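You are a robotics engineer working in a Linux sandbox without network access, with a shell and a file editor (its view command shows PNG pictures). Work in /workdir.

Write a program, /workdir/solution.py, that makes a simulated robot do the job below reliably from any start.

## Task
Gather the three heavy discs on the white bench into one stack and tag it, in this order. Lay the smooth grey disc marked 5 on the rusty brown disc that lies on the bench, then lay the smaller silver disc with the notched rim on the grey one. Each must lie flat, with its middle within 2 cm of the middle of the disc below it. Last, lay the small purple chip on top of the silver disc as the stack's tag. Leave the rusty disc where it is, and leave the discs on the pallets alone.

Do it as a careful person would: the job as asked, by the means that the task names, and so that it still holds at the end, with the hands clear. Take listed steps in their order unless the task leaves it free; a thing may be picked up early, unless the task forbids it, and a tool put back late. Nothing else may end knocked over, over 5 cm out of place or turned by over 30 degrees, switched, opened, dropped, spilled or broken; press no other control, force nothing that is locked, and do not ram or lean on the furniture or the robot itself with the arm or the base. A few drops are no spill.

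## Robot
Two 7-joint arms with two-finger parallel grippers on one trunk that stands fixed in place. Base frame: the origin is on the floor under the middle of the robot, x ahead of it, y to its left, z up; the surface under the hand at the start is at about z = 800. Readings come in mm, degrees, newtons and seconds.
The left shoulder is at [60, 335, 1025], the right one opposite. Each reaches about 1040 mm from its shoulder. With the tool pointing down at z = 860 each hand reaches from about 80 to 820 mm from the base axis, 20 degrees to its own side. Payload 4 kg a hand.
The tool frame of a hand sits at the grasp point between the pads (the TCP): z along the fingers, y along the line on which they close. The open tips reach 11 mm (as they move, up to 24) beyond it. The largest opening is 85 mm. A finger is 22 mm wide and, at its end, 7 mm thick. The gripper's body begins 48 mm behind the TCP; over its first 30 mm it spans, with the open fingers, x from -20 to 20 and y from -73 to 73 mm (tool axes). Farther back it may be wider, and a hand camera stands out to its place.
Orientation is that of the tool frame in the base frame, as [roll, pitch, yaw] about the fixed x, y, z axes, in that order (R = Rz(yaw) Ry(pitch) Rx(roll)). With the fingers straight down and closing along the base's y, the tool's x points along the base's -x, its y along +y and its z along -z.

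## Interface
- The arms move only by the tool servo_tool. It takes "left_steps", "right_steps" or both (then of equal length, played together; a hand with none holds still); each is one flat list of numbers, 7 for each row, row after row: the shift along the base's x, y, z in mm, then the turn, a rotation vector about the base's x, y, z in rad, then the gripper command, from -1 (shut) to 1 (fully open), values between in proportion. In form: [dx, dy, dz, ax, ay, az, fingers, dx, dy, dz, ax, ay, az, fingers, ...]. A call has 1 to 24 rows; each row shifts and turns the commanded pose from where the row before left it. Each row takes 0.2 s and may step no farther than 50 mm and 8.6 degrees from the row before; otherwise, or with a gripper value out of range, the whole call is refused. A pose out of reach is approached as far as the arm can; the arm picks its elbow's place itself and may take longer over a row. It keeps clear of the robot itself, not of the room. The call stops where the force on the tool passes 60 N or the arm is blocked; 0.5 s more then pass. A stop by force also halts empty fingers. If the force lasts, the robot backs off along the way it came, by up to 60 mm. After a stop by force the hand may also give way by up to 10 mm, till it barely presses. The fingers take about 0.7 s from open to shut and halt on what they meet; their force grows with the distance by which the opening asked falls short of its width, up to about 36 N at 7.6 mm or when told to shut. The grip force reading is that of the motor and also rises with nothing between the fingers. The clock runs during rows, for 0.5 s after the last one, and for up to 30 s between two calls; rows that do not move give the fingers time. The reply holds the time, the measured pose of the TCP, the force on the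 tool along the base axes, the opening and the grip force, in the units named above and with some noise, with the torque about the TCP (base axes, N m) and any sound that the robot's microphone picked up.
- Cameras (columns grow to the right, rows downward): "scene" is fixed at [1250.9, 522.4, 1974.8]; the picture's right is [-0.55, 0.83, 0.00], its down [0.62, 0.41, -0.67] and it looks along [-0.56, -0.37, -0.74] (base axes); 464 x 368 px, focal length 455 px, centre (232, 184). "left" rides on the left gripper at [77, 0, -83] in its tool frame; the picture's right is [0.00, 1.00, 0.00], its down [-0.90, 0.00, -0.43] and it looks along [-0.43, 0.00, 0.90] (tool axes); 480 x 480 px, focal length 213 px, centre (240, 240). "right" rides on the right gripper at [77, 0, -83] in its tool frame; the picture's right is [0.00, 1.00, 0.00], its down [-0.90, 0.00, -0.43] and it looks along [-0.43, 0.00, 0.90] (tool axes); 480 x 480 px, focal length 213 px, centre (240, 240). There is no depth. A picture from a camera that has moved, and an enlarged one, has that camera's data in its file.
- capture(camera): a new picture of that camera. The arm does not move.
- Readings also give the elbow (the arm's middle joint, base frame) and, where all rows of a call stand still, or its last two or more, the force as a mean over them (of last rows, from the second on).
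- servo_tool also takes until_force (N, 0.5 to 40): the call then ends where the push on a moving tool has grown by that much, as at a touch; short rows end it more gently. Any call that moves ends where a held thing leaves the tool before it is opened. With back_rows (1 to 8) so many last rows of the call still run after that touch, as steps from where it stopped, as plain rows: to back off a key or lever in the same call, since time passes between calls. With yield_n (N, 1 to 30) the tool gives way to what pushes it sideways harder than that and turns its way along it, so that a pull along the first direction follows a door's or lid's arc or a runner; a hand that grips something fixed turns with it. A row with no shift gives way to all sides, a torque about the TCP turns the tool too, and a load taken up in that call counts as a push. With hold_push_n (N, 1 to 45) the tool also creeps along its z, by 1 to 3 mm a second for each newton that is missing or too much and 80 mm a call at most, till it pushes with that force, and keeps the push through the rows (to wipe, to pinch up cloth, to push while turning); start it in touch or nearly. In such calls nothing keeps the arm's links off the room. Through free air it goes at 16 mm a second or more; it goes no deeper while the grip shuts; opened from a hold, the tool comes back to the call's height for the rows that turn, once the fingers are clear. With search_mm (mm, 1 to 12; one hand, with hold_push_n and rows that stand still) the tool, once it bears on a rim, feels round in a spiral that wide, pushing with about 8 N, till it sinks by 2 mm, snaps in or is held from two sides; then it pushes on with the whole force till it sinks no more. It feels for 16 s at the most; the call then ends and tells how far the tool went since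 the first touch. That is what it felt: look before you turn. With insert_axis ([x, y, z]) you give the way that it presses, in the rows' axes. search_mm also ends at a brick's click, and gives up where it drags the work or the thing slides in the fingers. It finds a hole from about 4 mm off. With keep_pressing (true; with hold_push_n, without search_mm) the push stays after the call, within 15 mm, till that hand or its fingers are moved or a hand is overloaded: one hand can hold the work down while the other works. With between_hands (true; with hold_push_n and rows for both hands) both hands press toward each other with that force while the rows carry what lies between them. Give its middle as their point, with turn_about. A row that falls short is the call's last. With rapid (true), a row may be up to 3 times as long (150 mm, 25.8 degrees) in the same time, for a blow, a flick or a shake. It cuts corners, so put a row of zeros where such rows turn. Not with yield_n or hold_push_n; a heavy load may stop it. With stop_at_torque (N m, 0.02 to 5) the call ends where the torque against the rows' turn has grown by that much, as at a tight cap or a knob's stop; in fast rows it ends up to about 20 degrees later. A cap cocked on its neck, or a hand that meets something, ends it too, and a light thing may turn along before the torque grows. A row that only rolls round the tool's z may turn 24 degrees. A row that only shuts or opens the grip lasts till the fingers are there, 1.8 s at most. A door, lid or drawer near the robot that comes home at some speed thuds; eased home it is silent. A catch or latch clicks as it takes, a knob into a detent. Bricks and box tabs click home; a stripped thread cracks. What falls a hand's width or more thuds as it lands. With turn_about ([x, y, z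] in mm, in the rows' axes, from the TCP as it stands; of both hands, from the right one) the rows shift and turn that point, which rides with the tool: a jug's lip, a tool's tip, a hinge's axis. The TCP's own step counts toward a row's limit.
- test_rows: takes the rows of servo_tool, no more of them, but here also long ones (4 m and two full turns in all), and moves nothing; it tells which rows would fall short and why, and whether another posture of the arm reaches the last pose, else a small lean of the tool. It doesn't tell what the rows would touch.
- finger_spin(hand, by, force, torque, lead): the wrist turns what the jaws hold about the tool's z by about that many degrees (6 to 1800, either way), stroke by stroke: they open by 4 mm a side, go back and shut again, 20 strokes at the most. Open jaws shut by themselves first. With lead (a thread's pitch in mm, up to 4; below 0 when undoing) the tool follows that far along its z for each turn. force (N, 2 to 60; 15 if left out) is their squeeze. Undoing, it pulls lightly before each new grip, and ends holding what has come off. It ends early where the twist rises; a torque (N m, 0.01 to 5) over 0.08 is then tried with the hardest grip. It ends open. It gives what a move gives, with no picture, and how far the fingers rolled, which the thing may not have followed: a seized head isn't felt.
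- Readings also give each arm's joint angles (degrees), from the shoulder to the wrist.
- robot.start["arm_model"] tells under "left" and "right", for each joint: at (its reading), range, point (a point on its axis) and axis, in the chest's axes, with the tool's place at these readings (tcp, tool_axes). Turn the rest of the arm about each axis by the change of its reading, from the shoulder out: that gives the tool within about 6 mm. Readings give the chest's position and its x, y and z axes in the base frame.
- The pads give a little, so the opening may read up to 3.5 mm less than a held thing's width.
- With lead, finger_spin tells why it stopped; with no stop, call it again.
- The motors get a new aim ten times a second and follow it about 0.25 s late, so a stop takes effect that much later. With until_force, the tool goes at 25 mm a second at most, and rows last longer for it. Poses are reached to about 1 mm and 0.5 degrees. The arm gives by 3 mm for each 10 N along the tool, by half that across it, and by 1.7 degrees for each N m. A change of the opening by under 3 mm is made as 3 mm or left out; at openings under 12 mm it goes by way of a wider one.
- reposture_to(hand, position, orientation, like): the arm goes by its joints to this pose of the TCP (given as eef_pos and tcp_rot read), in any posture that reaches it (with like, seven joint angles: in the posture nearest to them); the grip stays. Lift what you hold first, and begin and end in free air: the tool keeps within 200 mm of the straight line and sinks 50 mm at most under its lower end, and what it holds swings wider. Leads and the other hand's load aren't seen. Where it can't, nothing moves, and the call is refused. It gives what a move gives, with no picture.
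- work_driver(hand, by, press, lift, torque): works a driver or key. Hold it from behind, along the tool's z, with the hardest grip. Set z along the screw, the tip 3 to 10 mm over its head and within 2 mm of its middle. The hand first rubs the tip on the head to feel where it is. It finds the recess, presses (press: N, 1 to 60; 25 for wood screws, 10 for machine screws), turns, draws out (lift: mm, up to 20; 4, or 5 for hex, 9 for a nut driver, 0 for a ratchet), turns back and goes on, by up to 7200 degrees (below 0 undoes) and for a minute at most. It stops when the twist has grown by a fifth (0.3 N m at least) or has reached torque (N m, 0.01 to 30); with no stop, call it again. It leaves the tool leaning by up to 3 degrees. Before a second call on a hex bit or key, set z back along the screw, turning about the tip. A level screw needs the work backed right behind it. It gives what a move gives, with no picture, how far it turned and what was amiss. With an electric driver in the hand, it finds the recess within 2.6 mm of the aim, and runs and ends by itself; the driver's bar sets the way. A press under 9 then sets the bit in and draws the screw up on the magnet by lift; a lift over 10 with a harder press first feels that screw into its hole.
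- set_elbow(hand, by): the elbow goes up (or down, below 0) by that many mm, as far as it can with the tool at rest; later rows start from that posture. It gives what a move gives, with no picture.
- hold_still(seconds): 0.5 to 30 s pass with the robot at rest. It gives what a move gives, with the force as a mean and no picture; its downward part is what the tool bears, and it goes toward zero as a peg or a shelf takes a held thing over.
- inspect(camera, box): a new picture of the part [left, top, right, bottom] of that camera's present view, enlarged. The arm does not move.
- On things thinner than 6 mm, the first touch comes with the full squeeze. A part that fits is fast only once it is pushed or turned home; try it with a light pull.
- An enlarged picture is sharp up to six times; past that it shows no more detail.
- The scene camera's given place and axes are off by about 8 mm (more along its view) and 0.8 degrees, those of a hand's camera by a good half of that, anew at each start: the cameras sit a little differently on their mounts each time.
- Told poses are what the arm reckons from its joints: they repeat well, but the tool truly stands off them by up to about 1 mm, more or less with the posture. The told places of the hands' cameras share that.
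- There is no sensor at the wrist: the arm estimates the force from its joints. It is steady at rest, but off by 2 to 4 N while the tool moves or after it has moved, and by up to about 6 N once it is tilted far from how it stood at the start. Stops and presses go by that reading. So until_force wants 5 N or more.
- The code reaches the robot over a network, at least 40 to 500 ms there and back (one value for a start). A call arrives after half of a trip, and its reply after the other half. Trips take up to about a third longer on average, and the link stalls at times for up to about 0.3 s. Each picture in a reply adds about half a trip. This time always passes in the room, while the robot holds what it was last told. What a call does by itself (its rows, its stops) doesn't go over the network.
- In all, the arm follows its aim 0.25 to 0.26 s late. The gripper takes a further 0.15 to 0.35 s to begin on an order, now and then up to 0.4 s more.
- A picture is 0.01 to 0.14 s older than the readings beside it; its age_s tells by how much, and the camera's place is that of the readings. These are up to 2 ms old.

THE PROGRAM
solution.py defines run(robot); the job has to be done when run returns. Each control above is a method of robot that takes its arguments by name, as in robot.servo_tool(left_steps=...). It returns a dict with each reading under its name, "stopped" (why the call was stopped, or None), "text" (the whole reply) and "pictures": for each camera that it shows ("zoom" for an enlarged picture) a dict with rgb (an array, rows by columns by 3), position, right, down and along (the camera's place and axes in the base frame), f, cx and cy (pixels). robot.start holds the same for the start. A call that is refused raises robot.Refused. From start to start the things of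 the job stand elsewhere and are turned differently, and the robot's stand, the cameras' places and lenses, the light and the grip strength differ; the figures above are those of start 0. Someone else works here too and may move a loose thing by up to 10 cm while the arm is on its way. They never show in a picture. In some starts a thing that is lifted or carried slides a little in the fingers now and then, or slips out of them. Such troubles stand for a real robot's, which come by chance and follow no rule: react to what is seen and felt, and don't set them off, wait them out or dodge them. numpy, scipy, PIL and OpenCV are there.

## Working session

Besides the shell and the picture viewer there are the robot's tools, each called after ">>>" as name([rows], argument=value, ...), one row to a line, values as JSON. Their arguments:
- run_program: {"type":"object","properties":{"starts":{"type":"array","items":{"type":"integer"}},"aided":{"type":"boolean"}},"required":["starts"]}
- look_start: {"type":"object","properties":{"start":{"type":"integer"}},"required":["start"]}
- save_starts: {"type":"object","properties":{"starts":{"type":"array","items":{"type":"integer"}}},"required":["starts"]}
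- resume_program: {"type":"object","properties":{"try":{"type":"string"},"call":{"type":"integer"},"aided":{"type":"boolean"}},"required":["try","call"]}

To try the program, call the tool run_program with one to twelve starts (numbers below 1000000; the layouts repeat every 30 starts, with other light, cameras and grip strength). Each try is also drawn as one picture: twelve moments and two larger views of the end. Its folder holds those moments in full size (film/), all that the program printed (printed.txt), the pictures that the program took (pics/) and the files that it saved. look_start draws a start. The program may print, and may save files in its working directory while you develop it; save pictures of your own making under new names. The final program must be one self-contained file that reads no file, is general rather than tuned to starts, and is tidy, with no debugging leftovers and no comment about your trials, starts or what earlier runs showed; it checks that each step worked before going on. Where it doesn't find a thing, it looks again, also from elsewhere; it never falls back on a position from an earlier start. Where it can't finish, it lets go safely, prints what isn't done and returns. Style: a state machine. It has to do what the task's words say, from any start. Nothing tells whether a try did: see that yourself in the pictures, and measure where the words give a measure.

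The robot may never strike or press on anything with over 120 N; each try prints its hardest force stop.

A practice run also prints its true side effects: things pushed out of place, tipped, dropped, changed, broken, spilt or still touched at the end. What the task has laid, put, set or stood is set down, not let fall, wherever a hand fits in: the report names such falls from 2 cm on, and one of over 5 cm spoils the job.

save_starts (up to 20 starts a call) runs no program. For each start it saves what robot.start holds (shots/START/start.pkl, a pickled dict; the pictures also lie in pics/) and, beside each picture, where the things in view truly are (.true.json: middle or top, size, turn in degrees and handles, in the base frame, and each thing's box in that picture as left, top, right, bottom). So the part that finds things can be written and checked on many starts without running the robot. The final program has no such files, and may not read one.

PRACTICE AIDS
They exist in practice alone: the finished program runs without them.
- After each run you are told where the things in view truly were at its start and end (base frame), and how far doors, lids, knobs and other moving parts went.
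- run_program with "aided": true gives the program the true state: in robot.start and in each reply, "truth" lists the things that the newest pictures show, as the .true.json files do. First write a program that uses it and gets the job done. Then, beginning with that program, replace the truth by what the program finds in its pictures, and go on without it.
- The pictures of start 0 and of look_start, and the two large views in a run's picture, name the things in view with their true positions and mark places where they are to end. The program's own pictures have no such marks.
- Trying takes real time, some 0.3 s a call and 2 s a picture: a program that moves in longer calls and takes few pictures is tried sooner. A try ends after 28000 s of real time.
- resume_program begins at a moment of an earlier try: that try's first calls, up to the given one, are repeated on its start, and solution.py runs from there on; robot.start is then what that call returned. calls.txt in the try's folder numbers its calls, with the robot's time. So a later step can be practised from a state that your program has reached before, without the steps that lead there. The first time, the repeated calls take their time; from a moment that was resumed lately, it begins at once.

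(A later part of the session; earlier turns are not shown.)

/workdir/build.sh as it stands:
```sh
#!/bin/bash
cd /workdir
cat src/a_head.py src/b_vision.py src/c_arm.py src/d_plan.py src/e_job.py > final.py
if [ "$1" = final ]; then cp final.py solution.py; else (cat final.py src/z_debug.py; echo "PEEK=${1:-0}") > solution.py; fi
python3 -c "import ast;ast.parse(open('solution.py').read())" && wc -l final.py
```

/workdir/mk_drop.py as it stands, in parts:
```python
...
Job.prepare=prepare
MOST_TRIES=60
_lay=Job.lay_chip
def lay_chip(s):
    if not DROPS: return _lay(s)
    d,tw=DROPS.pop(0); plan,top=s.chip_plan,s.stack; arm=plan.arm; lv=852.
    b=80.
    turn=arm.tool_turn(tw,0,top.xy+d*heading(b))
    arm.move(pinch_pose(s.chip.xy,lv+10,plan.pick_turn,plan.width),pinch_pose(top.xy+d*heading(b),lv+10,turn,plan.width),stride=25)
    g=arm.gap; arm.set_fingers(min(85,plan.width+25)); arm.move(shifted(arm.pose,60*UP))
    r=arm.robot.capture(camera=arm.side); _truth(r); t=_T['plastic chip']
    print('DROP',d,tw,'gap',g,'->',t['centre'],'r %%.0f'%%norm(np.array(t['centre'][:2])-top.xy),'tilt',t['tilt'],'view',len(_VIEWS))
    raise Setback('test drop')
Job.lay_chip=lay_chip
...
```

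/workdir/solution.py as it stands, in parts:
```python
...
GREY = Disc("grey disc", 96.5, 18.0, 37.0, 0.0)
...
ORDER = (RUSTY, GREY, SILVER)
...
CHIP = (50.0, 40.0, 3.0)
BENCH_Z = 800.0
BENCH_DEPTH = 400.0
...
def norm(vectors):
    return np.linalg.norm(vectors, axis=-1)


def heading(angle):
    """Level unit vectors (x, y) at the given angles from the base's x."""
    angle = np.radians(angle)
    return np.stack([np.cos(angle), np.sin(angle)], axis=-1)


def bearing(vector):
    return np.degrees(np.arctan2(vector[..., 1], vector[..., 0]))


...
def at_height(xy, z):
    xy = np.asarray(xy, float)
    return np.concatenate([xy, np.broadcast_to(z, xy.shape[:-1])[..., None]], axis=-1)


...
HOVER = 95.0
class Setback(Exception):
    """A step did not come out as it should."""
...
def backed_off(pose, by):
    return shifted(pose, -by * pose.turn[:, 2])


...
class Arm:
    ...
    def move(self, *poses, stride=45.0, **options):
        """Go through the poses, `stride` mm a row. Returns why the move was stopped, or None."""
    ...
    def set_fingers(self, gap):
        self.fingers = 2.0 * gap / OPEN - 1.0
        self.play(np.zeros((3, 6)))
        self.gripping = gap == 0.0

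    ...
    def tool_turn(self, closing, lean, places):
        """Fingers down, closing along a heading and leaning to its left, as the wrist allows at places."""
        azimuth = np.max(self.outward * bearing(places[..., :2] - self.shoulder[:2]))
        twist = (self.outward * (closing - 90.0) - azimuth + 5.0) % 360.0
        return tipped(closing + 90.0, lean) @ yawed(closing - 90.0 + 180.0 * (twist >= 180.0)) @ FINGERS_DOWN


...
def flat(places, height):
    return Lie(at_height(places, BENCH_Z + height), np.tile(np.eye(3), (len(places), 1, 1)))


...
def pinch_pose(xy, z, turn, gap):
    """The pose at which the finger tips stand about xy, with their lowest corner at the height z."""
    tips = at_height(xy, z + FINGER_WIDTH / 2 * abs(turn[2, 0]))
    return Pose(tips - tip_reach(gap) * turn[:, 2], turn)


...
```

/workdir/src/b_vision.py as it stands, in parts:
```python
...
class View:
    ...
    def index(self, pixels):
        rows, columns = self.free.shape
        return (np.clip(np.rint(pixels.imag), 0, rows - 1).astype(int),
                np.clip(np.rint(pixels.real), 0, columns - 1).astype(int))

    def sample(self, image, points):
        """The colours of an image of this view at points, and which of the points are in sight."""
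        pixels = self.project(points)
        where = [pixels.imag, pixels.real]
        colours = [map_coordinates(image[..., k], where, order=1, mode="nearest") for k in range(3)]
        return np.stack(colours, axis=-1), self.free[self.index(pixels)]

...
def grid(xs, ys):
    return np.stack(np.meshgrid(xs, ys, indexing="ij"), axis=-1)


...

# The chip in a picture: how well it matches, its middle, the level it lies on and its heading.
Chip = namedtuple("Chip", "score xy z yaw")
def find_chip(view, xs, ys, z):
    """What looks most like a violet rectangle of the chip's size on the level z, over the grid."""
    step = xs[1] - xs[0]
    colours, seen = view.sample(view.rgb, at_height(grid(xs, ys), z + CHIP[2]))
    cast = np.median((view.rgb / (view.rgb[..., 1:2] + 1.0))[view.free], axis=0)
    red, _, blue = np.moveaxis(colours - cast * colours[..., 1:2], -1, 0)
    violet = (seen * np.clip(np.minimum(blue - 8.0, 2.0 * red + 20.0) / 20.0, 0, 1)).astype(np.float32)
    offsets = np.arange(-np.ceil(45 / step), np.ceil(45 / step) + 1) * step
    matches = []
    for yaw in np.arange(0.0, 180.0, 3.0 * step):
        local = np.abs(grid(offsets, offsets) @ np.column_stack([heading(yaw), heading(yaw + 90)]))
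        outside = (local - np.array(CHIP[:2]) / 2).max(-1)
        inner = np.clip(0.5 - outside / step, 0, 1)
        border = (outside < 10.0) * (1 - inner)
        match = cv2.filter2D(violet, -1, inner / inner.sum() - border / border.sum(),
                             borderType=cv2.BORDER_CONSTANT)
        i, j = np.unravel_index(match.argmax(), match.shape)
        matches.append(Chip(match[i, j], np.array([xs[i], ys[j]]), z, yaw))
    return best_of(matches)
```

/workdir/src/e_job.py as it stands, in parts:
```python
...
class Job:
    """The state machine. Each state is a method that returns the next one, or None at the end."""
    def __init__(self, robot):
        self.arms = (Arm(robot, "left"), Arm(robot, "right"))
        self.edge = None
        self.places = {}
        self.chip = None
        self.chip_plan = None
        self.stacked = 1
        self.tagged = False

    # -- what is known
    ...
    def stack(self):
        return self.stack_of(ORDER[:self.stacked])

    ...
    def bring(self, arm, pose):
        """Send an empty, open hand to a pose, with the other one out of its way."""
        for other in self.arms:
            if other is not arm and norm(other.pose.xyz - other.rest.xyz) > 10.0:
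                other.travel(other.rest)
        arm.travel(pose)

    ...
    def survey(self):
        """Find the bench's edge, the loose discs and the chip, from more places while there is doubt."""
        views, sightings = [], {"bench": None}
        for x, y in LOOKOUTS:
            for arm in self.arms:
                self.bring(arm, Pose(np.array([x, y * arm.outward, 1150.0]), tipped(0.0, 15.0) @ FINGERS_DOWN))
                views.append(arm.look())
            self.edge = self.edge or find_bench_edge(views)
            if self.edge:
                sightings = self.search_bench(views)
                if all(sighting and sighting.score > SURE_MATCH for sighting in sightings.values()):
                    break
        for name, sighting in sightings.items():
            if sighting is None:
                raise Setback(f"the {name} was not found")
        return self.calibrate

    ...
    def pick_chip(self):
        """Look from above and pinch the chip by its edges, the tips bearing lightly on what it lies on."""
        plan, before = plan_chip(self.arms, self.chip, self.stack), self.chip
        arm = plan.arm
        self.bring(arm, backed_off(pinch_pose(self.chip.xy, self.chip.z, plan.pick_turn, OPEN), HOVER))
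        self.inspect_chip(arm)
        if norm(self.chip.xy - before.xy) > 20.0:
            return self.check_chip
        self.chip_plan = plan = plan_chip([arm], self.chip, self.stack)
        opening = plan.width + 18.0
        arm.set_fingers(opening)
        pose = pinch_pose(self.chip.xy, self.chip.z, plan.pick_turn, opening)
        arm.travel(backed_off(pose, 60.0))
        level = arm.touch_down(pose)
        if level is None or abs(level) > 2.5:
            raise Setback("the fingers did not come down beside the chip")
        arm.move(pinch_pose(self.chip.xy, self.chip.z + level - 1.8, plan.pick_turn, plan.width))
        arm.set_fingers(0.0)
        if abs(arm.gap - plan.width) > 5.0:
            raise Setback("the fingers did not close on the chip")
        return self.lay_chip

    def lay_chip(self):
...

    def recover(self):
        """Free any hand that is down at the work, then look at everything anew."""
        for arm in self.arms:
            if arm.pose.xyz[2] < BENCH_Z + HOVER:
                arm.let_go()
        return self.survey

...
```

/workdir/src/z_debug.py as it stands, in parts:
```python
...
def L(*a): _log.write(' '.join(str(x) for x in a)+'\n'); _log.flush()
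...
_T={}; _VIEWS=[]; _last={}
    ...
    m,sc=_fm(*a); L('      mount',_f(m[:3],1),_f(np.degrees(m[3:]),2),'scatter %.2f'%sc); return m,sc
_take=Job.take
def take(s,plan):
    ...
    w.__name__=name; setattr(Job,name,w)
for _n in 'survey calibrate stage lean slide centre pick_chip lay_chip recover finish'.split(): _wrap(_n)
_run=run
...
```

>>> run_program(starts=[344,347,348,349,350,352,354,355,356,357,358,359], aided=false)

```text
start 344: the program ran to its end; ended at 290 s after 158 calls; force stops 0; side effects: none; picture: runs/025_start344/film.png
truly, at the start (base frame, mm): steel disc middle [462.0, -142.0, 809.0], turned -100.0 degrees; rusty disc middle [552.0, 115.0, 809.0], turned 33.0 degrees; turned disc middle [555.0, -480.0, 808.0], turned -81.0 degrees; plastic chip middle [591.0, 318.0, 801.0], turned -156.0 degrees
truly, at the end (base frame, mm): steel disc middle [551.0, 116.0, 828.0], turned -96.0 degrees; rusty disc middle [552.0, 115.0, 809.0], turned 33.0 degrees; turned disc middle [553.0, 117.0, 845.0], turned -83.0 degrees; plastic chip middle [549.0, 152.0, 854.0], turned -150.0 degrees; lot card middle [430.0, -730.0, 800.0], its own corners [[389.0, -669.0, 800.0], [395.0, -795.0, 800.0], [471.0, -792.0, 800.0], [464.0, -665.0, 801.0]], 100% lying open; demagnetiser switch middle [659.0, -711.0, 839.0], turned to 8.0 degrees (shut 8.0, open -8.0); ink pad middle [550.0, -740.0, 808.0], turned 0.0 degrees
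truly, parts that move: magnet knob turns from -55 (shut) to 55 (open) degrees: -55 at the start, -55 to -55 on the way, -55 at the end; demagnetiser switch turns from 8 (shut) to -8 (open) degrees: 8 at the start, 8 to 8 on the way, 8 at the end
Setback: the fingers did not close on the chip.
The discs are stacked and tagged.

start 347: the program ran to its end; ended at 381 s after 163 calls; force stops 0; side effects: none; picture: runs/025_start347/film.png
truly, at the start (base frame, mm): steel disc middle [504.0, -82.0, 809.0], turned 2.0 degrees; rusty disc middle [555.0, 172.0, 809.0], turned -126.0 degrees; turned disc middle [539.0, -405.0, 808.0], turned 86.0 degrees; plastic chip middle [481.0, 551.0, 801.0], turned 24.0 degrees
truly, at the end (base frame, mm): steel disc middle [559.0, 174.0, 828.0], turned 3.0 degrees; rusty disc middle [555.0, 172.0, 809.0], turned -126.0 degrees; turned disc middle [564.0, 172.0, 845.0], turned 77.0 degrees; plastic chip middle [554.0, 205.0, 854.0], turned 24.0 degrees; bore plug middle [530.0, 690.0, 857.0], turned -90.0 degrees; lot card middle [480.0, -680.0, 800.0], its own corners [[439.0, -619.0, 800.0], [445.0, -745.0, 800.0], [521.0, -741.0, 800.0], [515.0, -615.0, 801.0]], 100% lying open; ink pad middle [600.0, -690.0, 808.0], turned 0.0 degrees; demagnetiser switch middle [710.0, -661.0, 839.0], turned to 8.0 degrees (shut 8.0, open -8.0); brush pot middle [520.0, 820.0, 855.0], turned -90.0 degrees
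truly, parts that move: demagnetiser switch turns from 8 (shut) to -8 (open) degrees: 8 at the start, 8 to 8 on the way, 8 at the end; magnet knob turns from -55 (shut) to 55 (open) degrees: -55 at the start, -55 to -55 on the way, -55 at the end
The discs are stacked and tagged.

start 348: the program ran to its end; ended at 257 s after 135 calls; force stops 0; side effects: none; picture: runs/025_start348/film.png
truly, at the start (base frame, mm): steel disc middle [635.0, -171.0, 809.0], turned -19.0 degrees; rusty disc middle [613.0, 96.0, 809.0], turned -146.0 degrees; turned disc middle [604.0, -499.0, 808.0], turned 71.0 degrees; plastic chip middle [730.0, 379.0, 801.0], turned -93.0 degrees
truly, at the end (base frame, mm): steel disc middle [612.0, 100.0, 828.0], turned -21.0 degrees; rusty disc middle [613.0, 96.0, 809.0], turned -146.0 degrees; turned disc middle [613.0, 101.0, 845.0], turned 66.0 degrees; plastic chip middle [626.0, 136.0, 854.0], turned -93.0 degrees; bore plug middle [530.0, 640.0, 857.0], turned -90.0 degrees; lot card middle [480.0, -730.0, 800.0], its own corners [[439.0, -669.0, 800.0], [445.0, -795.0, 800.0], [521.0, -792.0, 800.0], [514.0, -665.0, 801.0]], 100% lying open; ink pad middle [600.0, -740.0, 808.0], turned 0.0 degrees; demagnetiser switch middle [709.0, -711.0, 839.0], turned to 8.0 degrees (shut 8.0, open -8.0)
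truly, parts that move: magnet knob turns from -55 (shut) to 55 (open) degrees: -55 at the start, -55 to -55 on the way, -55 at the end; demagnetiser switch turns from 8 (shut) to -8 (open) degrees: 8 at the start, 8 to 8 on the way, 8 at the end
The discs are stacked and tagged.

start 349: the program ran to its end; ended at 265 s after 146 calls; force stops 0; side effects: none; picture: runs/025_start349/film.png
truly, at the start (base frame, mm): steel disc middle [631.0, -90.0, 809.0], turned 94.0 degrees; rusty disc middle [608.0, 162.0, 809.0], turned 44.0 degrees; turned disc middle [474.0, -402.0, 808.0], turned -156.0 degrees; plastic chip middle [535.0, 421.0, 801.0], turned -147.0 degrees
truly, at the end (base frame, mm): steel disc middle [608.0, 158.0, 828.0], turned 91.0 degrees; rusty disc middle [608.0, 162.0, 809.0], turned 44.0 degrees; turned disc middle [610.0, 153.0, 845.0], turned -160.0 degrees; plastic chip middle [599.0, 188.0, 854.0], turned -147.0 degrees; lot card middle [430.0, -680.0, 800.0], its own corners [[389.0, -619.0, 800.0], [395.0, -745.0, 800.0], [471.0, -742.0, 800.0], [464.0, -615.0, 801.0]], 100% lying open; demagnetiser switch middle [659.0, -661.0, 839.0], turned to 8.0 degrees (shut 8.0, open -8.0); ink pad middle [550.0, -690.0, 808.0], turned 0.0 degrees
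truly, parts that move: magnet knob turns from -55 (shut) to 55 (open) degrees: -55 at the start, -55 to -55 on the way, -55 at the end; demagnetiser switch turns from 8 (shut) to -8 (open) degrees: 8 at the start, 8 to 8 on the way, 8 at the end
The discs are stacked and tagged.

start 350: the program ran to its end; ended at 306 s after 146 calls; force stops 0; side effects: none; picture: runs/025_start350/film.png
truly, at the start (base frame, mm): steel disc middle [630.0, -43.0, 809.0], turned 177.0 degrees; rusty disc middle [470.0, 204.0, 809.0], turned -59.0 degrees; turned disc middle [464.0, -364.0, 808.0], turned -45.0 degrees; plastic chip middle [489.0, 416.0, 801.0], turned 0.0 degrees
truly, at the end (base frame, mm): steel disc middle [470.0, 206.0, 828.0], turned 176.0 degrees; rusty disc middle [470.0, 204.0, 809.0], turned -59.0 degrees; turned disc middle [467.0, 208.0, 845.0], turned -42.0 degrees; plastic chip middle [472.0, 243.0, 854.0], turned -30.0 degrees; lot card middle [430.0, -630.0, 800.0], its own corners [[389.0, -569.0, 800.0], [395.0, -695.0, 800.0], [471.0, -692.0, 800.0], [465.0, -565.0, 801.0]], 100% lying open; ink pad middle [550.0, -640.0, 808.0], turned 0.0 degrees; demagnetiser switch middle [659.0, -611.0, 839.0], turned to 8.0 degrees (shut 8.0, open -8.0); bore plug middle [480.0, 740.0, 857.0], turned -90.0 degrees; lot card middle [430.0, -790.0, 801.0], its own corners [[394.0, -725.0, 800.0], [390.0, -852.0, 800.0], [466.0, -855.0, 800.0], [470.0, -728.0, 800.0]], 100% lying open; rubber stamp middle [530.0, -800.0, 837.0], turned -90.0 degrees; demagnetiser start key middle [659.0, -764.0, 840.0], slid to -0.0 (shut 0.0, open 4.0)
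truly, parts that move: demagnetiser switch turns from 8 (shut) to -8 (open) degrees: 8 at the start, 8 to 8 on the way, 8 at the end; demagnetiser start key slides from 0 (shut) to 4 (open) mm: -0 at the start, -0 to -0 on the way, -0 at the end
The discs are stacked and tagged.

start 352: the program ran to its end; ended at 297 s after 155 calls; force stops 0; side effects: none; picture: runs/025_start352/film.png
truly, at the start (base frame, mm): steel disc middle [623.0, -196.0, 809.0], turned -100.0 degrees; rusty disc middle [590.0, 95.0, 809.0], turned -37.0 degrees; turned disc middle [584.0, -466.0, 808.0], turned 84.0 degrees; plastic chip middle [494.0, 348.0, 801.0], turned 61.0 degrees
truly, at the end (base frame, mm): steel disc middle [594.0, 95.0, 828.0], turned -98.0 degrees; rusty disc middle [590.0, 95.0, 809.0], turned -37.0 degrees; turned disc middle [601.0, 96.0, 845.0], turned 80.0 degrees; plastic chip middle [583.0, 125.0, 854.0], turned 62.0 degrees; bore plug middle [530.0, 640.0, 857.0], turned -90.0 degrees; oiling brush middle [520.0, 798.0, 909.0], turned -90.0 degrees; lot card middle [480.0, -730.0, 800.0], its own corners [[439.0, -669.0, 800.0], [445.0, -795.0, 800.0], [521.0, -792.0, 800.0], [514.0, -665.0, 801.0]], 100% lying open; brush pot middle [520.0, 770.0, 855.0], turned -90.0 degrees; magnet knob middle [691.0, 701.0, 833.0], turned to -55.0 degrees (shut -55.0, open 55.0); ink pad middle [600.0, -740.0, 808.0], turned 0.0 degrees; demagnetiser switch middle [709.0, -711.0, 839.0], turned to 8.0 degrees (shut 8.0, open -8.0); hand magnet middle [730.0, 700.0, 868.0], turned -90.0 degrees
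truly, parts that move: magnet knob turns from -55 (shut) to 55 (open) degrees: -55 at the start, -55 to -55 on the way, -55 at the end; demagnetiser switch turns from 8 (shut) to -8 (open) degrees: 8 at the start, 8 to 8 on the way, 8 at the end
Setback: the fingers did not close on the chip.
The discs are stacked and tagged.

start 354: the program ran to its end; ended at 336 s after 154 calls; force stops 0; side effects: none; picture: runs/025_start354/film.png
truly, at the start (base frame, mm): steel disc middle [673.0, -184.0, 809.0], turned 22.0 degrees; rusty disc middle [588.0, 87.0, 809.0], turned 93.0 degrees; turned disc middle [645.0, -460.0, 808.0], turned 44.0 degrees; plastic chip middle [489.0, 562.0, 801.0], turned 16.0 degrees
truly, at the end (base frame, mm): steel disc middle [589.0, 88.0, 828.0], turned 23.0 degrees; rusty disc middle [588.0, 87.0, 809.0], turned 93.0 degrees; turned disc middle [590.0, 89.0, 845.0], turned 42.0 degrees; plastic chip middle [579.0, 124.0, 854.0], turned 15.0 degrees; bore plug middle [530.0, 690.0, 857.0], turned -90.0 degrees; lot card middle [480.0, -680.0, 800.0], its own corners [[439.0, -619.0, 800.0], [445.0, -745.0, 800.0], [521.0, -742.0, 800.0], [514.0, -615.0, 801.0]], 100% lying open; ink pad middle [600.0, -690.0, 808.0], turned 0.0 degrees; demagnetiser switch middle [709.0, -661.0, 839.0], turned to 8.0 degrees (shut 8.0, open -8.0); oiling brush middle [520.0, 848.0, 909.0], turned -90.0 degrees; brush pot middle [520.0, 820.0, 855.0], turned -90.0 degrees
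truly, parts that move: demagnetiser switch turns from 8 (shut) to -8 (open) degrees: 8 at the start, 8 to 8 on the way, 8 at the end; magnet knob turns from -55 (shut) to 55 (open) degrees: -55 at the start, -55 to -55 on the way, -55 at the end
Setback: the chip slipped out.
The discs are stacked and tagged.

start 355: the program ran to its end; ended at 365 s after 187 calls; force stops 0; side effects: none; picture: runs/025_start355/film.png
truly, at the start (base frame, mm): steel disc middle [657.0, -99.0, 809.0], turned 179.0 degrees; rusty disc middle [537.0, 128.0, 809.0], turned 104.0 degrees; turned disc middle [595.0, -412.0, 808.0], turned 150.0 degrees; plastic chip middle [648.0, 606.0, 801.0], turned 25.0 degrees
truly, at the end (base frame, mm): steel disc middle [539.0, 128.0, 828.0], turned 178.0 degrees; rusty disc middle [537.0, 129.0, 809.0], turned 104.0 degrees; turned disc middle [544.0, 128.0, 845.0], turned 145.0 degrees; plastic chip middle [550.0, 163.0, 854.0], turned 23.0 degrees; bore plug middle [530.0, 690.0, 857.0], turned -90.0 degrees; lot card middle [480.0, -680.0, 800.0], its own corners [[439.0, -619.0, 800.0], [445.0, -745.0, 800.0], [521.0, -742.0, 800.0], [514.0, -615.0, 801.0]], 100% lying open; ink pad middle [600.0, -690.0, 808.0], turned 0.0 degrees; demagnetiser switch middle [709.0, -661.0, 839.0], turned to 8.0 degrees (shut 8.0, open -8.0); oiling brush middle [520.0, 848.0, 909.0], turned -90.0 degrees; brush pot middle [520.0, 820.0, 855.0], turned -90.0 degrees
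truly, parts that move: demagnetiser switch turns from 8 (shut) to -8 (open) degrees: 8 at the start, 8 to 8 on the way, 8 at the end; magnet knob turns from -55 (shut) to 55 (open) degrees: -55 at the start, -55 to -55 on the way, -55 at the end
The discs are stacked and tagged.

start 356: the program ran to its end; ended at 261 s after 135 calls; force stops 0; side effects: none; picture: runs/025_start356/film.png
truly, at the start (base frame, mm): steel disc middle [671.0, -146.0, 809.0], turned -36.0 degrees; rusty disc middle [533.0, 133.0, 809.0], turned -82.0 degrees; turned disc middle [586.0, -497.0, 808.0], turned -165.0 degrees; plastic chip middle [517.0, 357.0, 801.0], turned 133.0 degrees; demagnetiser switch middle [709.0, -661.0, 839.0], turned to 8.0 degrees (shut 8.0, open -8.0); lot card middle [480.0, -680.0, 800.0], its own corners [[439.0, -619.0, 800.0], [445.0, -745.0, 800.0], [521.0, -742.0, 800.0], [514.0, -615.0, 801.0]], 100% lying open; ink pad middle [600.0, -690.0, 808.0], turned 0.0 degrees
truly, at the end (base frame, mm): steel disc middle [535.0, 132.0, 828.0], turned -39.0 degrees; rusty disc middle [533.0, 133.0, 809.0], turned -82.0 degrees; turned disc middle [537.0, 133.0, 845.0], turned -164.0 degrees; plastic chip middle [536.0, 169.0, 854.0], turned 133.0 degrees; bore plug middle [530.0, 690.0, 857.0], turned -90.0 degrees; lot card middle [480.0, -680.0, 800.0], its own corners [[439.0, -619.0, 800.0], [445.0, -745.0, 800.0], [521.0, -742.0, 800.0], [514.0, -615.0, 801.0]], 100% lying open; ink pad middle [600.0, -690.0, 808.0], turned 0.0 degrees; demagnetiser switch middle [709.0, -661.0, 839.0], turned to 8.0 degrees (shut 8.0, open -8.0); brush pot middle [520.0, 820.0, 855.0], turned -90.0 degrees
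truly, parts that move: demagnetiser switch turns from 8 (shut) to -8 (open) degrees: 8 at the start, 8 to 8 on the way, 8 at the end
The discs are stacked and tagged.

start 357: the program ran to its end; ended at 292 s after 161 calls; force stops 0; side effects: none; picture: runs/025_start357/film.png
truly, at the start (base frame, mm): steel disc middle [504.0, -137.0, 809.0], turned -38.0 degrees; rusty disc middle [615.0, 143.0, 809.0], turned 148.0 degrees; turned disc middle [535.0, -455.0, 808.0], turned 160.0 degrees; plastic chip middle [511.0, 489.0, 801.0], turned -117.0 degrees
truly, at the end (base frame, mm): steel disc middle [612.0, 143.0, 828.0], turned -39.0 degrees; rusty disc middle [615.0, 143.0, 809.0], turned 148.0 degrees; turned disc middle [611.0, 143.0, 845.0], turned 161.0 degrees; plastic chip middle [593.0, 177.0, 854.0], turned -117.0 degrees; bore plug middle [480.0, 690.0, 857.0], turned -90.0 degrees; lot card middle [430.0, -680.0, 800.0], its own corners [[389.0, -619.0, 800.0], [395.0, -745.0, 800.0], [471.0, -742.0, 800.0], [464.0, -615.0, 801.0]], 100% lying open; demagnetiser switch middle [659.0, -661.0, 839.0], turned to 8.0 degrees (shut 8.0, open -8.0); ink pad middle [550.0, -690.0, 808.0], turned 0.0 degrees; brush pot middle [470.0, 820.0, 855.0], turned -90.0 degrees
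truly, parts that move: demagnetiser switch turns from 8 (shut) to -8 (open) degrees: 8 at the start, 8 to 8 on the way, 8 at the end; magnet knob turns from -55 (shut) to 55 (open) degrees: -55 at the start, -55 to -55 on the way, -55 at the end
Setback: the fingers did not close on the chip.
The discs are stacked and tagged.

start 358: the program ran to its end; ended at 355 s after 157 calls; force stops 0; side effects: none; picture: runs/025_start358/film.png
truly, at the start (base frame, mm): steel disc middle [742.0, -142.0, 809.0], turned 102.0 degrees; rusty disc middle [648.0, 164.0, 809.0], turned -32.0 degrees; turned disc middle [667.0, -364.0, 808.0], turned 1.0 degrees; plastic chip middle [537.0, 523.0, 801.0], turned -52.0 degrees; lot card middle [530.0, -680.0, 800.0], its own corners [[489.0, -619.0, 800.0], [495.0, -745.0, 800.0], [571.0, -742.0, 800.0], [564.0, -615.0, 801.0]], 100% lying open; lot card middle [530.0, -840.0, 801.0], its own corners [[494.0, -775.0, 800.0], [490.0, -902.0, 800.0], [566.0, -905.0, 800.0], [570.0, -778.0, 800.0]], 100% lying open; ink pad middle [650.0, -690.0, 808.0], turned 0.0 degrees
truly, at the end (base frame, mm): steel disc middle [644.0, 163.0, 828.0], turned 100.0 degrees; rusty disc middle [648.0, 164.0, 809.0], turned -32.0 degrees; turned disc middle [641.0, 165.0, 845.0], turned 11.0 degrees; plastic chip middle [631.0, 199.0, 854.0], turned -51.0 degrees; bore plug middle [580.0, 690.0, 857.0], turned -90.0 degrees; lot card middle [530.0, -680.0, 800.0], its own corners [[489.0, -619.0, 800.0], [495.0, -745.0, 800.0], [571.0, -742.0, 800.0], [564.0, -615.0, 801.0]], 100% lying open; ink pad middle [650.0, -690.0, 808.0], turned 0.0 degrees; brush pot middle [570.0, 820.0, 855.0], turned -90.0 degrees
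The discs are stacked and tagged.

start 359: the program ran to its end; ended at 329 s after 174 calls; force stops 0; side effects: none; picture: runs/025_start359/film.png
truly, at the start (base frame, mm): steel disc middle [594.0, -139.0, 809.0], turned 139.0 degrees; rusty disc middle [497.0, 146.0, 809.0], turned 76.0 degrees; turned disc middle [481.0, -464.0, 808.0], turned -8.0 degrees; plastic chip middle [583.0, 518.0, 801.0], turned -135.0 degrees
truly, at the end (base frame, mm): steel disc middle [501.0, 143.0, 828.0], turned 137.0 degrees; rusty disc middle [497.0, 146.0, 809.0], turned 76.0 degrees; turned disc middle [500.0, 143.0, 845.0], turned -6.0 degrees; plastic chip middle [507.0, 176.0, 854.0], turned -135.0 degrees; bore plug middle [480.0, 690.0, 857.0], turned -90.0 degrees; lot card middle [430.0, -680.0, 800.0], its own corners [[389.0, -619.0, 800.0], [395.0, -745.0, 800.0], [471.0, -742.0, 800.0], [464.0, -615.0, 801.0]], 100% lying open; demagnetiser switch middle [659.0, -661.0, 839.0], turned to 8.0 degrees (shut 8.0, open -8.0); ink pad middle [550.0, -690.0, 808.0], turned 0.0 degrees; magnet knob middle [642.0, 751.0, 833.0], turned to -55.0 degrees (shut -55.0, open 55.0); brush pot middle [470.0, 820.0, 855.0], turned -90.0 degrees; hand magnet middle [680.0, 750.0, 868.0], turned -90.0 degrees
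truly, parts that move: magnet knob turns from -55 (shut) to 55 (open) degrees: -55 at the start, -55 to -55 on the way, -55 at the end; demagnetiser switch turns from 8 (shut) to -8 (open) degrees: 8 at the start, 8 to 8 on the way, 8 at the end
The discs are stacked and tagged.
```

```bash
cd /workdir; python3 sm.py 025 | cut -c1-260; for s in 344 352 357 354; do echo == $s; grep -E "chip \(|!!|g 0.0|PICK" runs/025_start$s/log.txt | cut -c1-110; done
```

```text
025_start344 t 286 grip 36 err [] score [(0.55, 'rust'), (0.71, 'rust')]
     surv stag1(l) stag1 lean(r) slid(r) stag2(r) stag2 lean(r) slid(r) pick !!'the fingers did not close on the chip') reco surv pick lay_ fini reco
025_start347 t 375 grip 21 err [] score [(0.78, 'silv'), (0.85, 'rust')]
     surv stag1(l) stag1 lean(l) SLIP stag1 lean(l) slid(r) stag2(r) stag2 lean(r) SLIP stag2 lean(r) slid(r) pick lay_ fini reco
025_start348 t 253 grip 38 err [] score [(0.74, 'silv'), (0.78, 'silv')]
     surv stag1(r) stag1 lean(r) slid(r) stag2(r) stag2 lean(r) slid(r) pick lay_ fini reco
025_start349 t 261 grip 35 err [] score [(0.75, 'grey'), (0.82, 'grey')]
     surv stag1(l) stag1 lean(l) slid(l) stag2(r) stag2 lean(l) slid(l) pick lay_ fini reco
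025_start350 t 300 grip 20 err [] score [(0.81, 'grey'), (0.82, 'silv')]
     surv stag1(l) stag1 lean(l) slid(r) stag2(r) stag2 lean(l) slid(r) pick lay_ fini reco
025_start352 t 292 grip 32 err [] score [(0.79, 'grey'), (0.79, 'silv')]
     surv stag1(r) stag1 lean(r) slid(r) stag2(r) stag2 lean(r) slid(r) pick !!'the fingers did not close on the chip') reco surv pick lay_ fini reco
025_start354 t 331 grip 20 err [] score [(0.81, 'rust'), (0.82, 'silv')]
     surv stag1(r) stag1 lean(r) slid(r) stag2(r) stag2 lean(r) slid(r) pick lay_ SLIP !!'the chip slipped out') reco surv pick lay_ fini reco
025_start355 t 361 grip 29 err [] score [(0.63, 'rust'), (0.78, 'grey')]
     surv stag1(l) stag1 lean(r) stag1(l) stag1 lean(r) SLIP stag1 lean(r) slid(r) stag2(r) stag2(r) stag2 lean(r) slid(r) pick lay_ fini reco
025_start356 t 255 grip 23 err [] score [(0.76, 'rust'), (0.79, 'silv')]
     surv stag1(r) stag1 lean(r) slid(r) stag2(r) stag2 lean(r) slid(r) pick lay_ fini reco
025_start357 t 288 grip 25 err [] score [(0.78, 'grey'), (0.79, 'silv')]
     surv stag1(l) stag1 lean(l) slid(l) stag2(r) stag2 lean(l) slid(l) pick !!'the fingers did not close on the chip') reco surv pick lay_ fini reco
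025_start358 t 349 grip 29 err [] score [(0.75, 'rust'), (0.77, 'grey')]
     surv stag1(r) stag1 lean(l) slid(l) stag2(r) stag2 lean(r) SLIP stag2 lean(r) slid(l) pick lay_ fini reco
025_start359 t 324 grip 26 err [] score [(0.78, 'grey'), (0.81, 'grey')]
     surv stag1(l) stag1 lean(r) stag1(l) stag1 lean(r) slid(r) stag2(r) stag2 lean(r) slid(r) pick lay_ fini reco
== 344
      chip ('0.78', '596,318', 800.0, np.float64(24.0), None)
PICK_CHIP 3 t230 rust 552,115 grey 552,116 silv 554,117
      chip ('0.93', '594,318', 800.0, np.float64(24.0), None)
      l t248 p 593.7,318.3,824.5 e 0.2,0.1,3.3 er -0.1,-0.5,-0.1 F -1,2,6 T -0.2,0.0,0.1 g 0.0/26 q -32,66,-72
  !! Setback('the fingers did not close on the chip')
      chip ('0.87', '543,354', 800.0, np.float64(30.0), None)
PICK_CHIP 3 t258 rust 552,115 grey 552,116 silv 554,117
      chip ('0.93', '543,355', 800.0, np.float64(30.0), None)
      chip ('0.94', '553,152', 852.0, np.float64(30.0), None)
== 352
      chip ('0.86', '495,344', 800.0, np.float64(60.0), None)
PICK_CHIP 3 t232 rust 591,96 grey 595,97 silv 602,96
      chip ('0.90', '495,350', 800.0, np.float64(60.0), None)
      l t251 p 496.4,349.8,823.9 e 1.4,-0.3,3.9 er 0.4,-0.3,0.3 F 1,-1,8 T 0.1,0.2,0.2 g 0.0/23 q -29,41,-41,1
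  !! Setback('the fingers did not close on the chip')
      chip ('0.87', '491,295', 800.0, np.float64(63.0), None)
PICK_CHIP 3 t263 rust 591,96 grey 595,97 silv 602,96
      chip ('0.89', '491,295', 800.0, np.float64(63.0), None)
      chip ('0.88', '584,128', 852.0, np.float64(63.0), None)
== 357
      chip ('0.84', '513,492', 800.0, np.float64(63.0), None)
PICK_CHIP 3 t237 rust 613,142 grey 611,143 silv 609,144
      chip ('0.91', '509,490', 800.0, np.float64(63.0), None)
      l t251 p 509.6,490.6,824.0 e -0.3,0.2,3.7 er -0.1,-0.3,-0.1 F 0,0,7 T -0.1,0.1,0.0 g 0.0/21 q -58,82,-98
  !! Setback('the fingers did not close on the chip')
      chip ('0.86', '495,405', 800.0, np.float64(63.0), None)
PICK_CHIP 3 t261 rust 613,142 grey 611,143 silv 609,144
      chip ('0.90', '494,404', 800.0, np.float64(63.0), None)
      chip ('0.90', '592,178', 852.0, np.float64(63.0), None)
== 354
      chip ('0.80', '487,561', 800.0, np.float64(18.0), None)
PICK_CHIP 3 t260 rust 587,86 grey 589,88 silv 591,89
      chip ('0.88', '490,564', 800.0, np.float64(15.0), None)
  !! Setback('the chip slipped out')
      chip ('0.81', '534,345', 800.0, np.float64(15.0), None)
PICK_CHIP 3 t297 rust 587,86 grey 589,88 silv 591,89
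      chip ('0.88', '535,345', 800.0, np.float64(15.0), None)
      chip ('0.92', '580,126', 852.0, np.float64(15.0), None)
```

```bash
cd /workdir; for s in 355 359; do echo == $s; awk '/^STAGE 1/{p=1} /^SLIDE 1/{p=0} p' runs/025_start$s/log.txt | grep -v "  look" | cut -c1-125 | sed 's/ q .*//' ; done | head -90; for s in 347 358; do echo == $s; grep -B3 -A3 "held thi" runs/025_start$s/log.txt | cut -c1-200 | sed 's/ q [^ ]*//'; done
```

```text
== 355
STAGE 1 t52 rust 538,129 grey 657,-100 silv 603,-412
    plan left side 180 lean 0 20 -0.3
      saw grey 0.85 657,-98 err None
      l t69 p 597.9,-98.2,849.0 e 0.6,-0.2,-0.3 er -0.1,-0.0,0.3 F 1,0,2 T -0.1,0.3,0.2 g 85.2/0
      l t71 p 597.0,-98.1,818.3 e -0.3,-0.1,1.0 er -0.1,0.0,-0.3 F 2,-0,3 T 0.1,0.4,0.0 g 85.2/0
      l t73 p 596.3,-98.5,818.9 e -0.7,-0.4,0.6 er -0.0,-0.3,-0.4 F -3,2,4 T 0.1,-0.1,0.1 g 71.3/29
      l t78 p 447.0,-83.2,816.9 e 10.5,3.4,-0.4 er 0.3,-0.6,1.2 F 16,2,2 T 0.2,0.4,-0.3 g 71.3/28
      l t79 p 438.9,-85.0,816.8 e 9.9,5.2,-0.9 er 0.4,-0.8,1.6 F 15,4,1 T 0.1,0.4,0.1 g 71.3/29
      l t80 p 438.4,-85.0,816.9 e 9.4,5.2,-0.8 er 0.3,-0.7,1.5 F 13,4,0 T -0.1,-0.3,0.5 g 71.3/29
      l t82 p 438.4,-84.6,817.0 e -0.2,-1.3,-0.3 er 0.1,-0.4,1.2 F 2,-1,3 T -0.0,0.5,-0.1 g 71.3/29
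      l t83 p 439.7,-82.5,815.7 e 1.1,0.8,-1.6 er 0.1,0.1,0.6 F 1,-1,1 T 0.1,0.2,-0.1 g 84.9/0
      saw grey 0.86 499,-82 err None
STAGE 1 t86 rust 538,129 grey 499,-82 silv 603,-412
LEAN 1 t86 rust 538,129 grey 499,-82 silv 603,-412
    plan right side 112 lean 0 8 1.2
      saw grey 0.81 499,-82 err None
      r t100 p 476.6,-26.8,849.3 e 0.3,-0.2,-0.0 er 0.0,0.0,0.1 F 0,0,1 T -0.2,0.1,0.1 g 85.2/0
      r t102 p 477.0,-26.5,817.2 e 0.7,0.1,-0.1 er 0.0,0.0,0.1 F -1,-1,2 T 0.0,-0.1,0.0 g 85.2/0
      r t104 p 477.1,-26.6,817.5 e 0.1,-0.1,0.3 er 0.0,0.0,0.0 F -1,-1,2 T 0.0,-0.1,0.0 g 70.4/30
      r t108 p 479.6,-36.0,855.8 e 0.1,-1.6,-3.9 er 1.2,0.8,0.1 F 2,1,-28 T 0.3,0.2,0.4 g 70.4/30
      r t111 p 466.4,-3.7,858.5 e 13.4,-34.0,-1.2 er 0.9,0.8,-0.7 F 1,0,2 T -0.3,0.1,0.2 g 71.3/0
      r t112 p 466.1,-4.6,856.6 e -0.3,-0.9,-1.9 er -0.1,-0.1,-0.1 F 0,-1,3 T -0.2,0.0,0.2 g 0.0/24
      saw rust 0.80 537,126 err None
      saw grey 0.94 485,-53 err None
STAGE 1 t116 rust 537,126 grey 485,-53 silv 603,-412
    plan left side 285 lean 0 20 -0.2
      saw grey 0.88 485,-53 err None
      l t130 p 499.5,-114.6,853.6 e 0.2,0.3,0.2 er 0.0,-0.0,0.0 F 2,1,1 T -0.2,0.3,0.2 g 84.9/0
      l t133 p 499.9,-112.1,820.8 e -0.3,-0.1,-0.7 er 0.0,0.1,0.0 F 2,-0,2 T -0.1,0.4,0.1 g 84.9/0
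      l t135 p 499.7,-113.3,821.7 e -0.2,-1.2,0.9 er -0.1,-0.1,0.2 F 3,-3,4 T 0.3,0.3,0.5 g 71.3/29
      l t140 p 517.3,-144.2,816.8 e 1.3,6.5,-0.5 er 0.7,0.2,0.0 F -3,12,3 T 0.1,0.3,0.4 g 71.3/30
      l t141 p 517.7,-146.6,817.0 e 4.0,7.8,-0.8 er 0.7,0.1,0.0 F 0,13,6 T 0.5,0.5,-0.3 g 71.3/30
      l t142 p 517.8,-146.8,817.0 e 4.1,7.6,-0.8 er 0.7,-0.0,0.0 F 0,12,6 T 0.4,0.5,-0.0 g 71.3/30
      l t143 p 517.8,-146.7,817.0 e -0.0,-0.1,-0.3 er 0.6,0.2,0.0 F -2,2,2 T -0.6,-0.1,0.2 g 71.3/30
      l t146 p 517.8,-146.8,816.9 e -0.0,-0.2,-0.4 er 0.6,0.2,0.1 F 1,1,1 T -0.2,0.3,-0.0 g 84.9/0
      saw grey 0.84 503,-87 err None
STAGE 1 t148 rust 537,126 grey 503,-87 silv 603,-412
LEAN 1 t148 rust 537,126 grey 503,-87 silv 603,-412
    plan right side 113 lean 0 8 1.1
      saw grey 0.83 503,-88 err None
      r t162 p 478.3,-33.1,848.8 e -0.8,-0.7,-0.5 er 0.1,-0.1,0.1 F 0,-0,2 T -0.0,0.0,0.1 g 85.2/0
      r t164 p 479.1,-31.9,817.5 e 0.0,0.5,0.2 er -0.3,-0.0,0.1 F -1,-1,1 T -0.0,-0.0,0.2 g 85.2/0
      r t167 p 479.2,-32.0,817.8 e 0.1,-0.1,0.3 er -0.1,-0.1,0.0 F -0,-0,1 T -0.0,-0.1,0.4 g 70.7/30
      r t171 p 482.4,-40.3,859.5 e 0.0,-0.1,-0.2 er -0.0,0.2,-0.4 F 0,1,0 T -0.4,0.2,0.1 g 42.5/2
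      r t172 p 482.2,-40.1,859.7 e -0.2,0.2,0.2 er 0.0,0.0,0.0 F 0,1,0 T -0.3,0.2,0.1 g 0.0/24
      saw rust 0.63 537,126 err None
      saw grey 0.86 503,-90 err None
STAGE 1 t176 rust 537,126 grey 503,-90 silv 603,-412
LEAN 1 t176 rust 537,126 grey 503,-90 silv 603,-412
    plan right side 113 lean 0 8 1.0
      saw grey 0.84 503,-90 err None
      r t183 p 479.4,-34.4,849.0 e -0.2,-0.2,-0.3 er -0.1,0.1,0.2 F -0,1,1 T -0.2,-0.1,0.1 g 85.2/0
      r t185 p 479.8,-33.7,817.5 e 0.2,0.5,0.2 er -0.1,0.1,-0.3 F 0,-0,2 T -0.1,-0.1,0.2 g 85.2/0
      r t187 p 479.7,-33.7,817.8 e -0.1,0.0,0.3 er 0.2,-0.1,0.3 F 1,0,2 T 0.0,0.2,0.3 g 70.7/29
      r t191 p 481.5,-44.3,852.7 e -1.3,-2.4,-6.8 er 0.4,0.6,0.4 F 2,3,-27 T 0.2,-0.0,0.6 g 70.7/29
      r t192 p 483.8,-43.4,854.3 e -0.4,-3.9,-5.9 er 0.8,0.9,-0.5 F 0,-3,-29 T 0.5,0.0,0.1 g 70.7/29
      r t196 p 454.6,23.9,856.4 e 0.2,-2.1,-3.1 er 0.6,0.8,-0.6 F 0,-4,-28 T 0.6,0.2,-0.0 g 70.7/30
      r t197 p 454.6,23.9,856.5 e 0.2,-2.1,-3.0 er 0.6,0.8,-0.6 F 0,-4,-27 T 0.6,0.2,-0.1 g 70.7/29
      r t199 p 449.8,28.1,837.9 e -1.5,2.1,5.7 er 0.2,-0.2,-0.7 F -3,-1,-11 T 0.1,-0.1,-0.5 g 70.7/29
      r t202 p 450.2,28.3,838.7 e -1.1,2.3,6.5 er 0.6,0.3,-0.5 F -1,-0,0 T -0.1,-0.2,0.1 g 85.2/0
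      saw rust 0.80 537,127 err None
      saw grey 0.90 473,-25 err None
== 359
STAGE 1 t50 rust 498,147 grey 593,-140 silv 479,-468
    plan left side 150 lean 0 20 -0.3
      saw grey 0.88 594,-138 err None
      l t67 p 542.6,-107.4,848.9 e 0.4,0.6,-0.4 er 0.2,-0.1,0.1 F -0,2,-2 T -0.2,-0.2,0.1 g 85.1/0
      l t69 p 542.2,-108.2,817.1 e 0.0,-0.2,-0.2 er -0.3,-0.1,0.2 F -0,1,-1 T -0.0,-0.2,0.1 g 85.1/0
      l t71 p 541.7,-108.8,817.6 e -0.5,-0.6,0.5 er -0.2,-0.3,-0.8 F -0,3,0 T -0.6,-0.7,-0.2 g 70.7/27
      l t76 p 410.8,-37.3,818.0 e 5.7,-0.2,0.7 er -0.3,-0.5,1.0 F 12,-7,2 T 0.4,-0.2,0.0 g 70.7/27
      l t77 p 409.4,-37.0,818.0 e 7.4,1.3,0.7 er -0.1,-0.5,1.2 F 12,-4,4 T 0.5,-0.2,-0.3 g 70.7/26
      l t78 p 408.7,-36.9,818.2 e 6.7,1.4,0.9 er -0.1,-0.5,1.1 F 12,-4,1 T 0.4,0.0,-0.1 g 70.7/27
      l t79 p 408.8,-36.7,818.4 e -0.6,-0.8,1.1 er -0.2,-0.1,0.8 F 2,-3,2 T 0.1,0.3,-0.4 g 70.7/26
      l t81 p 409.0,-34.6,817.1 e -0.4,1.3,-0.2 er 0.2,0.4,0.8 F 1,1,0 T 0.0,-0.1,0.0 g 85.1/0
      saw grey 0.85 462,-64 err None
STAGE 1 t84 rust 498,147 grey 462,-64 silv 479,-468
LEAN 1 t84 rust 498,147 grey 462,-64 silv 479,-468
    plan right side 99 lean 0 8 0.5
      saw rust 0.82 496,145 err None
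      saw grey 0.87 462,-66 err None
      r t98 p 452.6,-6.7,848.8 e -0.0,-0.4,-0.5 er -0.2,-0.0,0.0 F 1,-1,3 T 0.1,0.2,0.0 g 85.1/0
      r t101 p 451.8,-5.6,817.6 e -0.8,0.7,0.3 er 0.1,0.1,-0.2 F 2,-1,3 T 0.2,0.1,-0.0 g 85.1/0
      r t102 p 452.3,-5.7,818.0 e 0.5,-0.1,0.4 er -0.3,-0.2,0.5 F 4,-1,2 T 0.4,0.1,0.4 g 71.0/26
      r t105 p 454.1,-14.3,847.6 e 0.5,-2.2,-4.6 er 1.1,0.9,-0.3 F 2,-3,-29 T 0.6,0.2,0.0 g 71.0/27
      r t106 p 453.5,-12.5,848.0 e 0.4,-2.5,-4.2 er 0.8,0.8,-0.4 F 2,-5,-28 T 0.7,0.3,0.0 g 71.0/26
      r t108 p 450.8,4.7,858.4 e 6.3,-38.9,6.2 er 1.0,0.8,-0.5 F 1,1,1 T -0.2,0.2,0.1 g 72.3/0
      r t110 p 450.8,4.8,848.5 e 0.0,0.1,-9.9 er -0.2,-0.0,0.0 F 2,-1,2 T 0.0,0.3,0.1 g 0.0/22
      saw rust 0.84 497,144 err None
      saw grey 0.90 459,-48 err None
== 347
      l t113 p 503.7,23.7,849.6 e -0.0,-0.2,0.3 er 0.0,-0.0,-0.0 F -1,1,1 T -0.3,-0.1,-0.0 g 85.1/0 
      l t115 p 503.5,23.7,816.9 e -0.2,-0.2,-0.4 er 0.0,-0.0,-0.0 F 1,1,0 T -0.3,0.0,0.1 g 85.1/0 
      l t118 p 502.7,22.3,818.1 e -0.8,-1.4,1.2 er -0.3,0.2,-0.6 F -2,-0,3 T -0.7,0.2,-0.2 g 70.4/21 
      l t121 p 502.6,21.2,846.8 e 0.4,1.7,-0.9 er 0.2,-0.4,0.8 F -0,0,1 T -0.1,-0.2,0.1 g 28.8/2 stopped in row 10 (left hand): the held thing left the tool; the commanded pose
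      l t123 p 502.9,21.1,846.8 e 0.3,-0.1,0.0 er -0.0,0.0,-0.1 F -1,0,0 T -0.2,-0.1,-0.0 g 0.0/16 
    look 15 left 500,11,942
      saw rust 1.00 557,173 err None
--
      r t252 p 502.1,19.4,851.4 e -0.6,-0.1,-0.3 er -0.0,-0.4,0.1 F -1,-1,0 T 0.1,-0.1,-0.1 g 76.8/0 
      r t254 p 503.1,19.8,820.4 e 0.4,0.3,0.7 er -0.1,0.1,0.2 F -1,0,0 T -0.1,-0.1,0.0 g 76.8/0 
      r t257 p 503.1,19.8,820.5 e 0.0,0.0,0.1 er -0.3,0.1,0.0 F -0,2,0 T -0.7,0.1,-0.2 g 61.6/22 
      r t262 p 499.0,8.3,865.6 e 0.4,-0.2,1.0 er 0.5,-0.3,-0.1 F -0,-0,1 T -0.1,0.0,0.1 g 48.4/2 stopped in row 18 (right hand): the held thing left the tool; the commanded pos
      r t264 p 498.8,8.3,865.2 e -0.2,0.0,-0.4 er 0.0,0.1,0.0 F -1,-0,1 T -0.1,0.1,0.1 g 0.0/17 
    look 23 right 490,-15,957
      saw grey 0.96 561,174 err None
== 358
      r t230 p 545.4,30.5,851.9 e -0.6,-0.1,0.2 er -0.1,-0.1,-0.0 F 1,-1,-0 T 0.2,0.1,-0.0 g 77.2/0 
      r t233 p 546.5,30.4,820.2 e 0.5,-0.2,0.5 er -0.1,0.0,0.1 F 0,-1,-0 T 0.1,0.1,0.2 g 77.2/0 
      r t235 p 545.8,30.3,819.8 e -0.7,-0.1,-0.4 er -0.2,-0.1,-1.1 F -1,-3,1 T 0.0,0.3,-0.4 g 61.6/29 
      r t239 p 545.2,24.6,849.5 e 2.6,9.4,-23.0 er -9.1,1.9,1.3 F 2,-0,-1 T 0.2,0.1,-0.1 g 0.0/24 stopped in row 12 (right hand): the held thing left the tool; the commanded pos
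      r t240 p 545.1,24.6,849.5 e -0.1,0.0,0.0 er 0.1,-0.0,-0.1 F 2,-0,-1 T 0.2,0.2,-0.0 g 0.0/24 
    look 21 right 542,10,943
      saw grey 0.83 644,163 err None
```

```bash
cd /workdir; python3 - <<'E'
p='src/b_vision.py'; s=open(p).read()
old=s[s.index('# The chip in a picture'):s.index("    offsets = np.arange(-np.ceil(45 / step)")]
new='''def violet_map(view, xs, ys, z):
    """How violet the picture is (0 to 1) over a grid on the level z."""
    colours, seen = view.sample(view.rgb, at_height(grid(xs, ys), z))
    cast = np.median((view.rgb / (view.rgb[..., 1:2] + 1.0))[view.free], axis=0)
    red, _, blue = np.moveaxis(colours - cast * colours[..., 1:2], -1, 0)
    return (seen * np.clip(np.minimum(blue - 8.0, 2.0 * red + 20.0) / 20.0, 0, 1)).astype(np.float32)


def find_upright_chip(views, xy):
    """Where around xy the views agree on something violet at half a standing chip's height, or None."""
    xs, ys = xy[:, None] + np.arange(-200.0, 200.0, 2.0)
    votes = cv2.GaussianBlur(sum(violet_map(view, xs, ys, BENCH_Z + CHIP[1] / 2) for view in views), (0, 0), 3.0)
    i, j = np.unravel_index(votes.argmax(), votes.shape)
    return np.array([xs[i], ys[j]]) if votes[i, j] > 0.5 else None


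# The chip lying flat in a picture: how well it matches, its middle, the level it lies on and its heading.
Chip = namedtuple("Chip", "score xy z yaw")


def find_chip(view, xs, ys, z):
    """What looks most like a violet rectangle of the chip's size on the level z, over the grid."""
    step = xs[1] - xs[0]
    violet = violet_map(view, xs, ys, z + CHIP[2])
'''
s=s.replace(old,new); open(p,'w').write(s)

p='src/e_job.py'; s=open(p).read()
s=s.replace('''        self.chip_plan = None
''','''        self.chip_plan = None
        self.chip_misses = 0
        self.upright_chip = None
''')
s=s.replace('''                    break
        for name, sighting in sightings.items():
''','''                    break
        if self.stacked == len(ORDER) and (sightings["chip"] is None or self.chip_misses > 1):
            self.upright_chip = find_upright_chip(views, self.stack.xy)
            if self.upright_chip is not None:
                return self.topple_chip
        for name, sighting in sightings.items():
''')
s=s.replace('''        arm = plan.arm
        self.bring(arm, backed_off(pinch_pose(self.chip.xy''','''        arm = plan.arm
        self.chip_misses += 1
        self.bring(arm, backed_off(pinch_pose(self.chip.xy''')
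s=s.replace('''            raise Setback("the fingers did not close on the chip")
''','''            raise Setback("the fingers did not close on the chip")
        self.chip_misses = 0
''')
s=s.replace('''    def recover(self):
''','''    def topple_chip(self):
        """Brush past the stack with shut fingers, so that a chip that stands or leans there falls flat."""
        middle = self.places[GREY]
        side = bearing(self.upright_chip - middle)
        aim = middle + max(norm(self.upright_chip - middle), GREY.radius + 20.0) * heading(side)
        way = heading(side + 90.0)
        way *= np.copysign(1.0, way[0] * (self.edge + BENCH_DEPTH / 2 - aim[0]))
        arm = min(self.arms, key=lambda arm: norm(aim - arm.shoulder[:2]))
        start, end = (pinch_pose(aim + by * way, BENCH_Z + 7.0, arm.tool_turn(side, 0.0, aim), 0.0) for by in (-55, 40))
        self.bring(arm, backed_off(start, HOVER))
        arm.set_fingers(1.0)
        if not arm.move(start, stride=5.0, until_force=8.0):
            arm.move(end, stride=20.0)
        self.chip_misses = 0
        return self.recover

    def recover(self):
''')
open(p,'w').write(s)
p='src/z_debug.py'; s=open(p).read()
s=s.replace("lay_chip recover","lay_chip topple_chip recover")
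s=s.replace("_take=Job.take","""_fu=find_upright_chip
def find_upright_chip(*a):
    r=_fu(*a); L('      upright',r,_T.get('plastic chip')); return r
_take=Job.take""")
open(p,'w').write(s)
E
sed -i 's/MOST_TRIES=60/MOST_TRIES=70/' mk_drop.py
./build.sh 0; python3 - <<'E'
s=open('/workdir/solution.py').read()
E
python3 mk_drop.py "[(90,45),(92,10),(97,100),(88,90),(93,135),(99,30),(89,170),(95,60),(91,80),(102,120),(94,150),(88,20),(96,80),(90,110),(100,165),(92,70)]"
sed -i "s/raise Setback('test drop')/return s.recover/; s/^MOST_TRIES=70/MOST_TRIES=45/" solution.py mk_drop.py; grep -n "calls.txt" /dev/null; grep -n "capture" runs/024_start70/calls.txt | sed -n '44,60p' | tr '\n' ';'
```

```text
1101 final.py
214:214 433.0 s capture;216:216 435.8 s capture;219:219 440.2 s capture;222:222 446.7 s capture;232:232 463.2 s capture;234:234 467.1 s capture;237:237 471.8 s capture;240:240 479.6 s capture;250:250 497.1 s capture;252:252 502.4 s capture;255:255 507.1 s capture;258:258 513.1 s capture;261:261 519.3 s capture;264:264 527.5 s capture;266:266 531.5 s capture;269:269 536.2 s capture;272:272 541.9 s capture;
```

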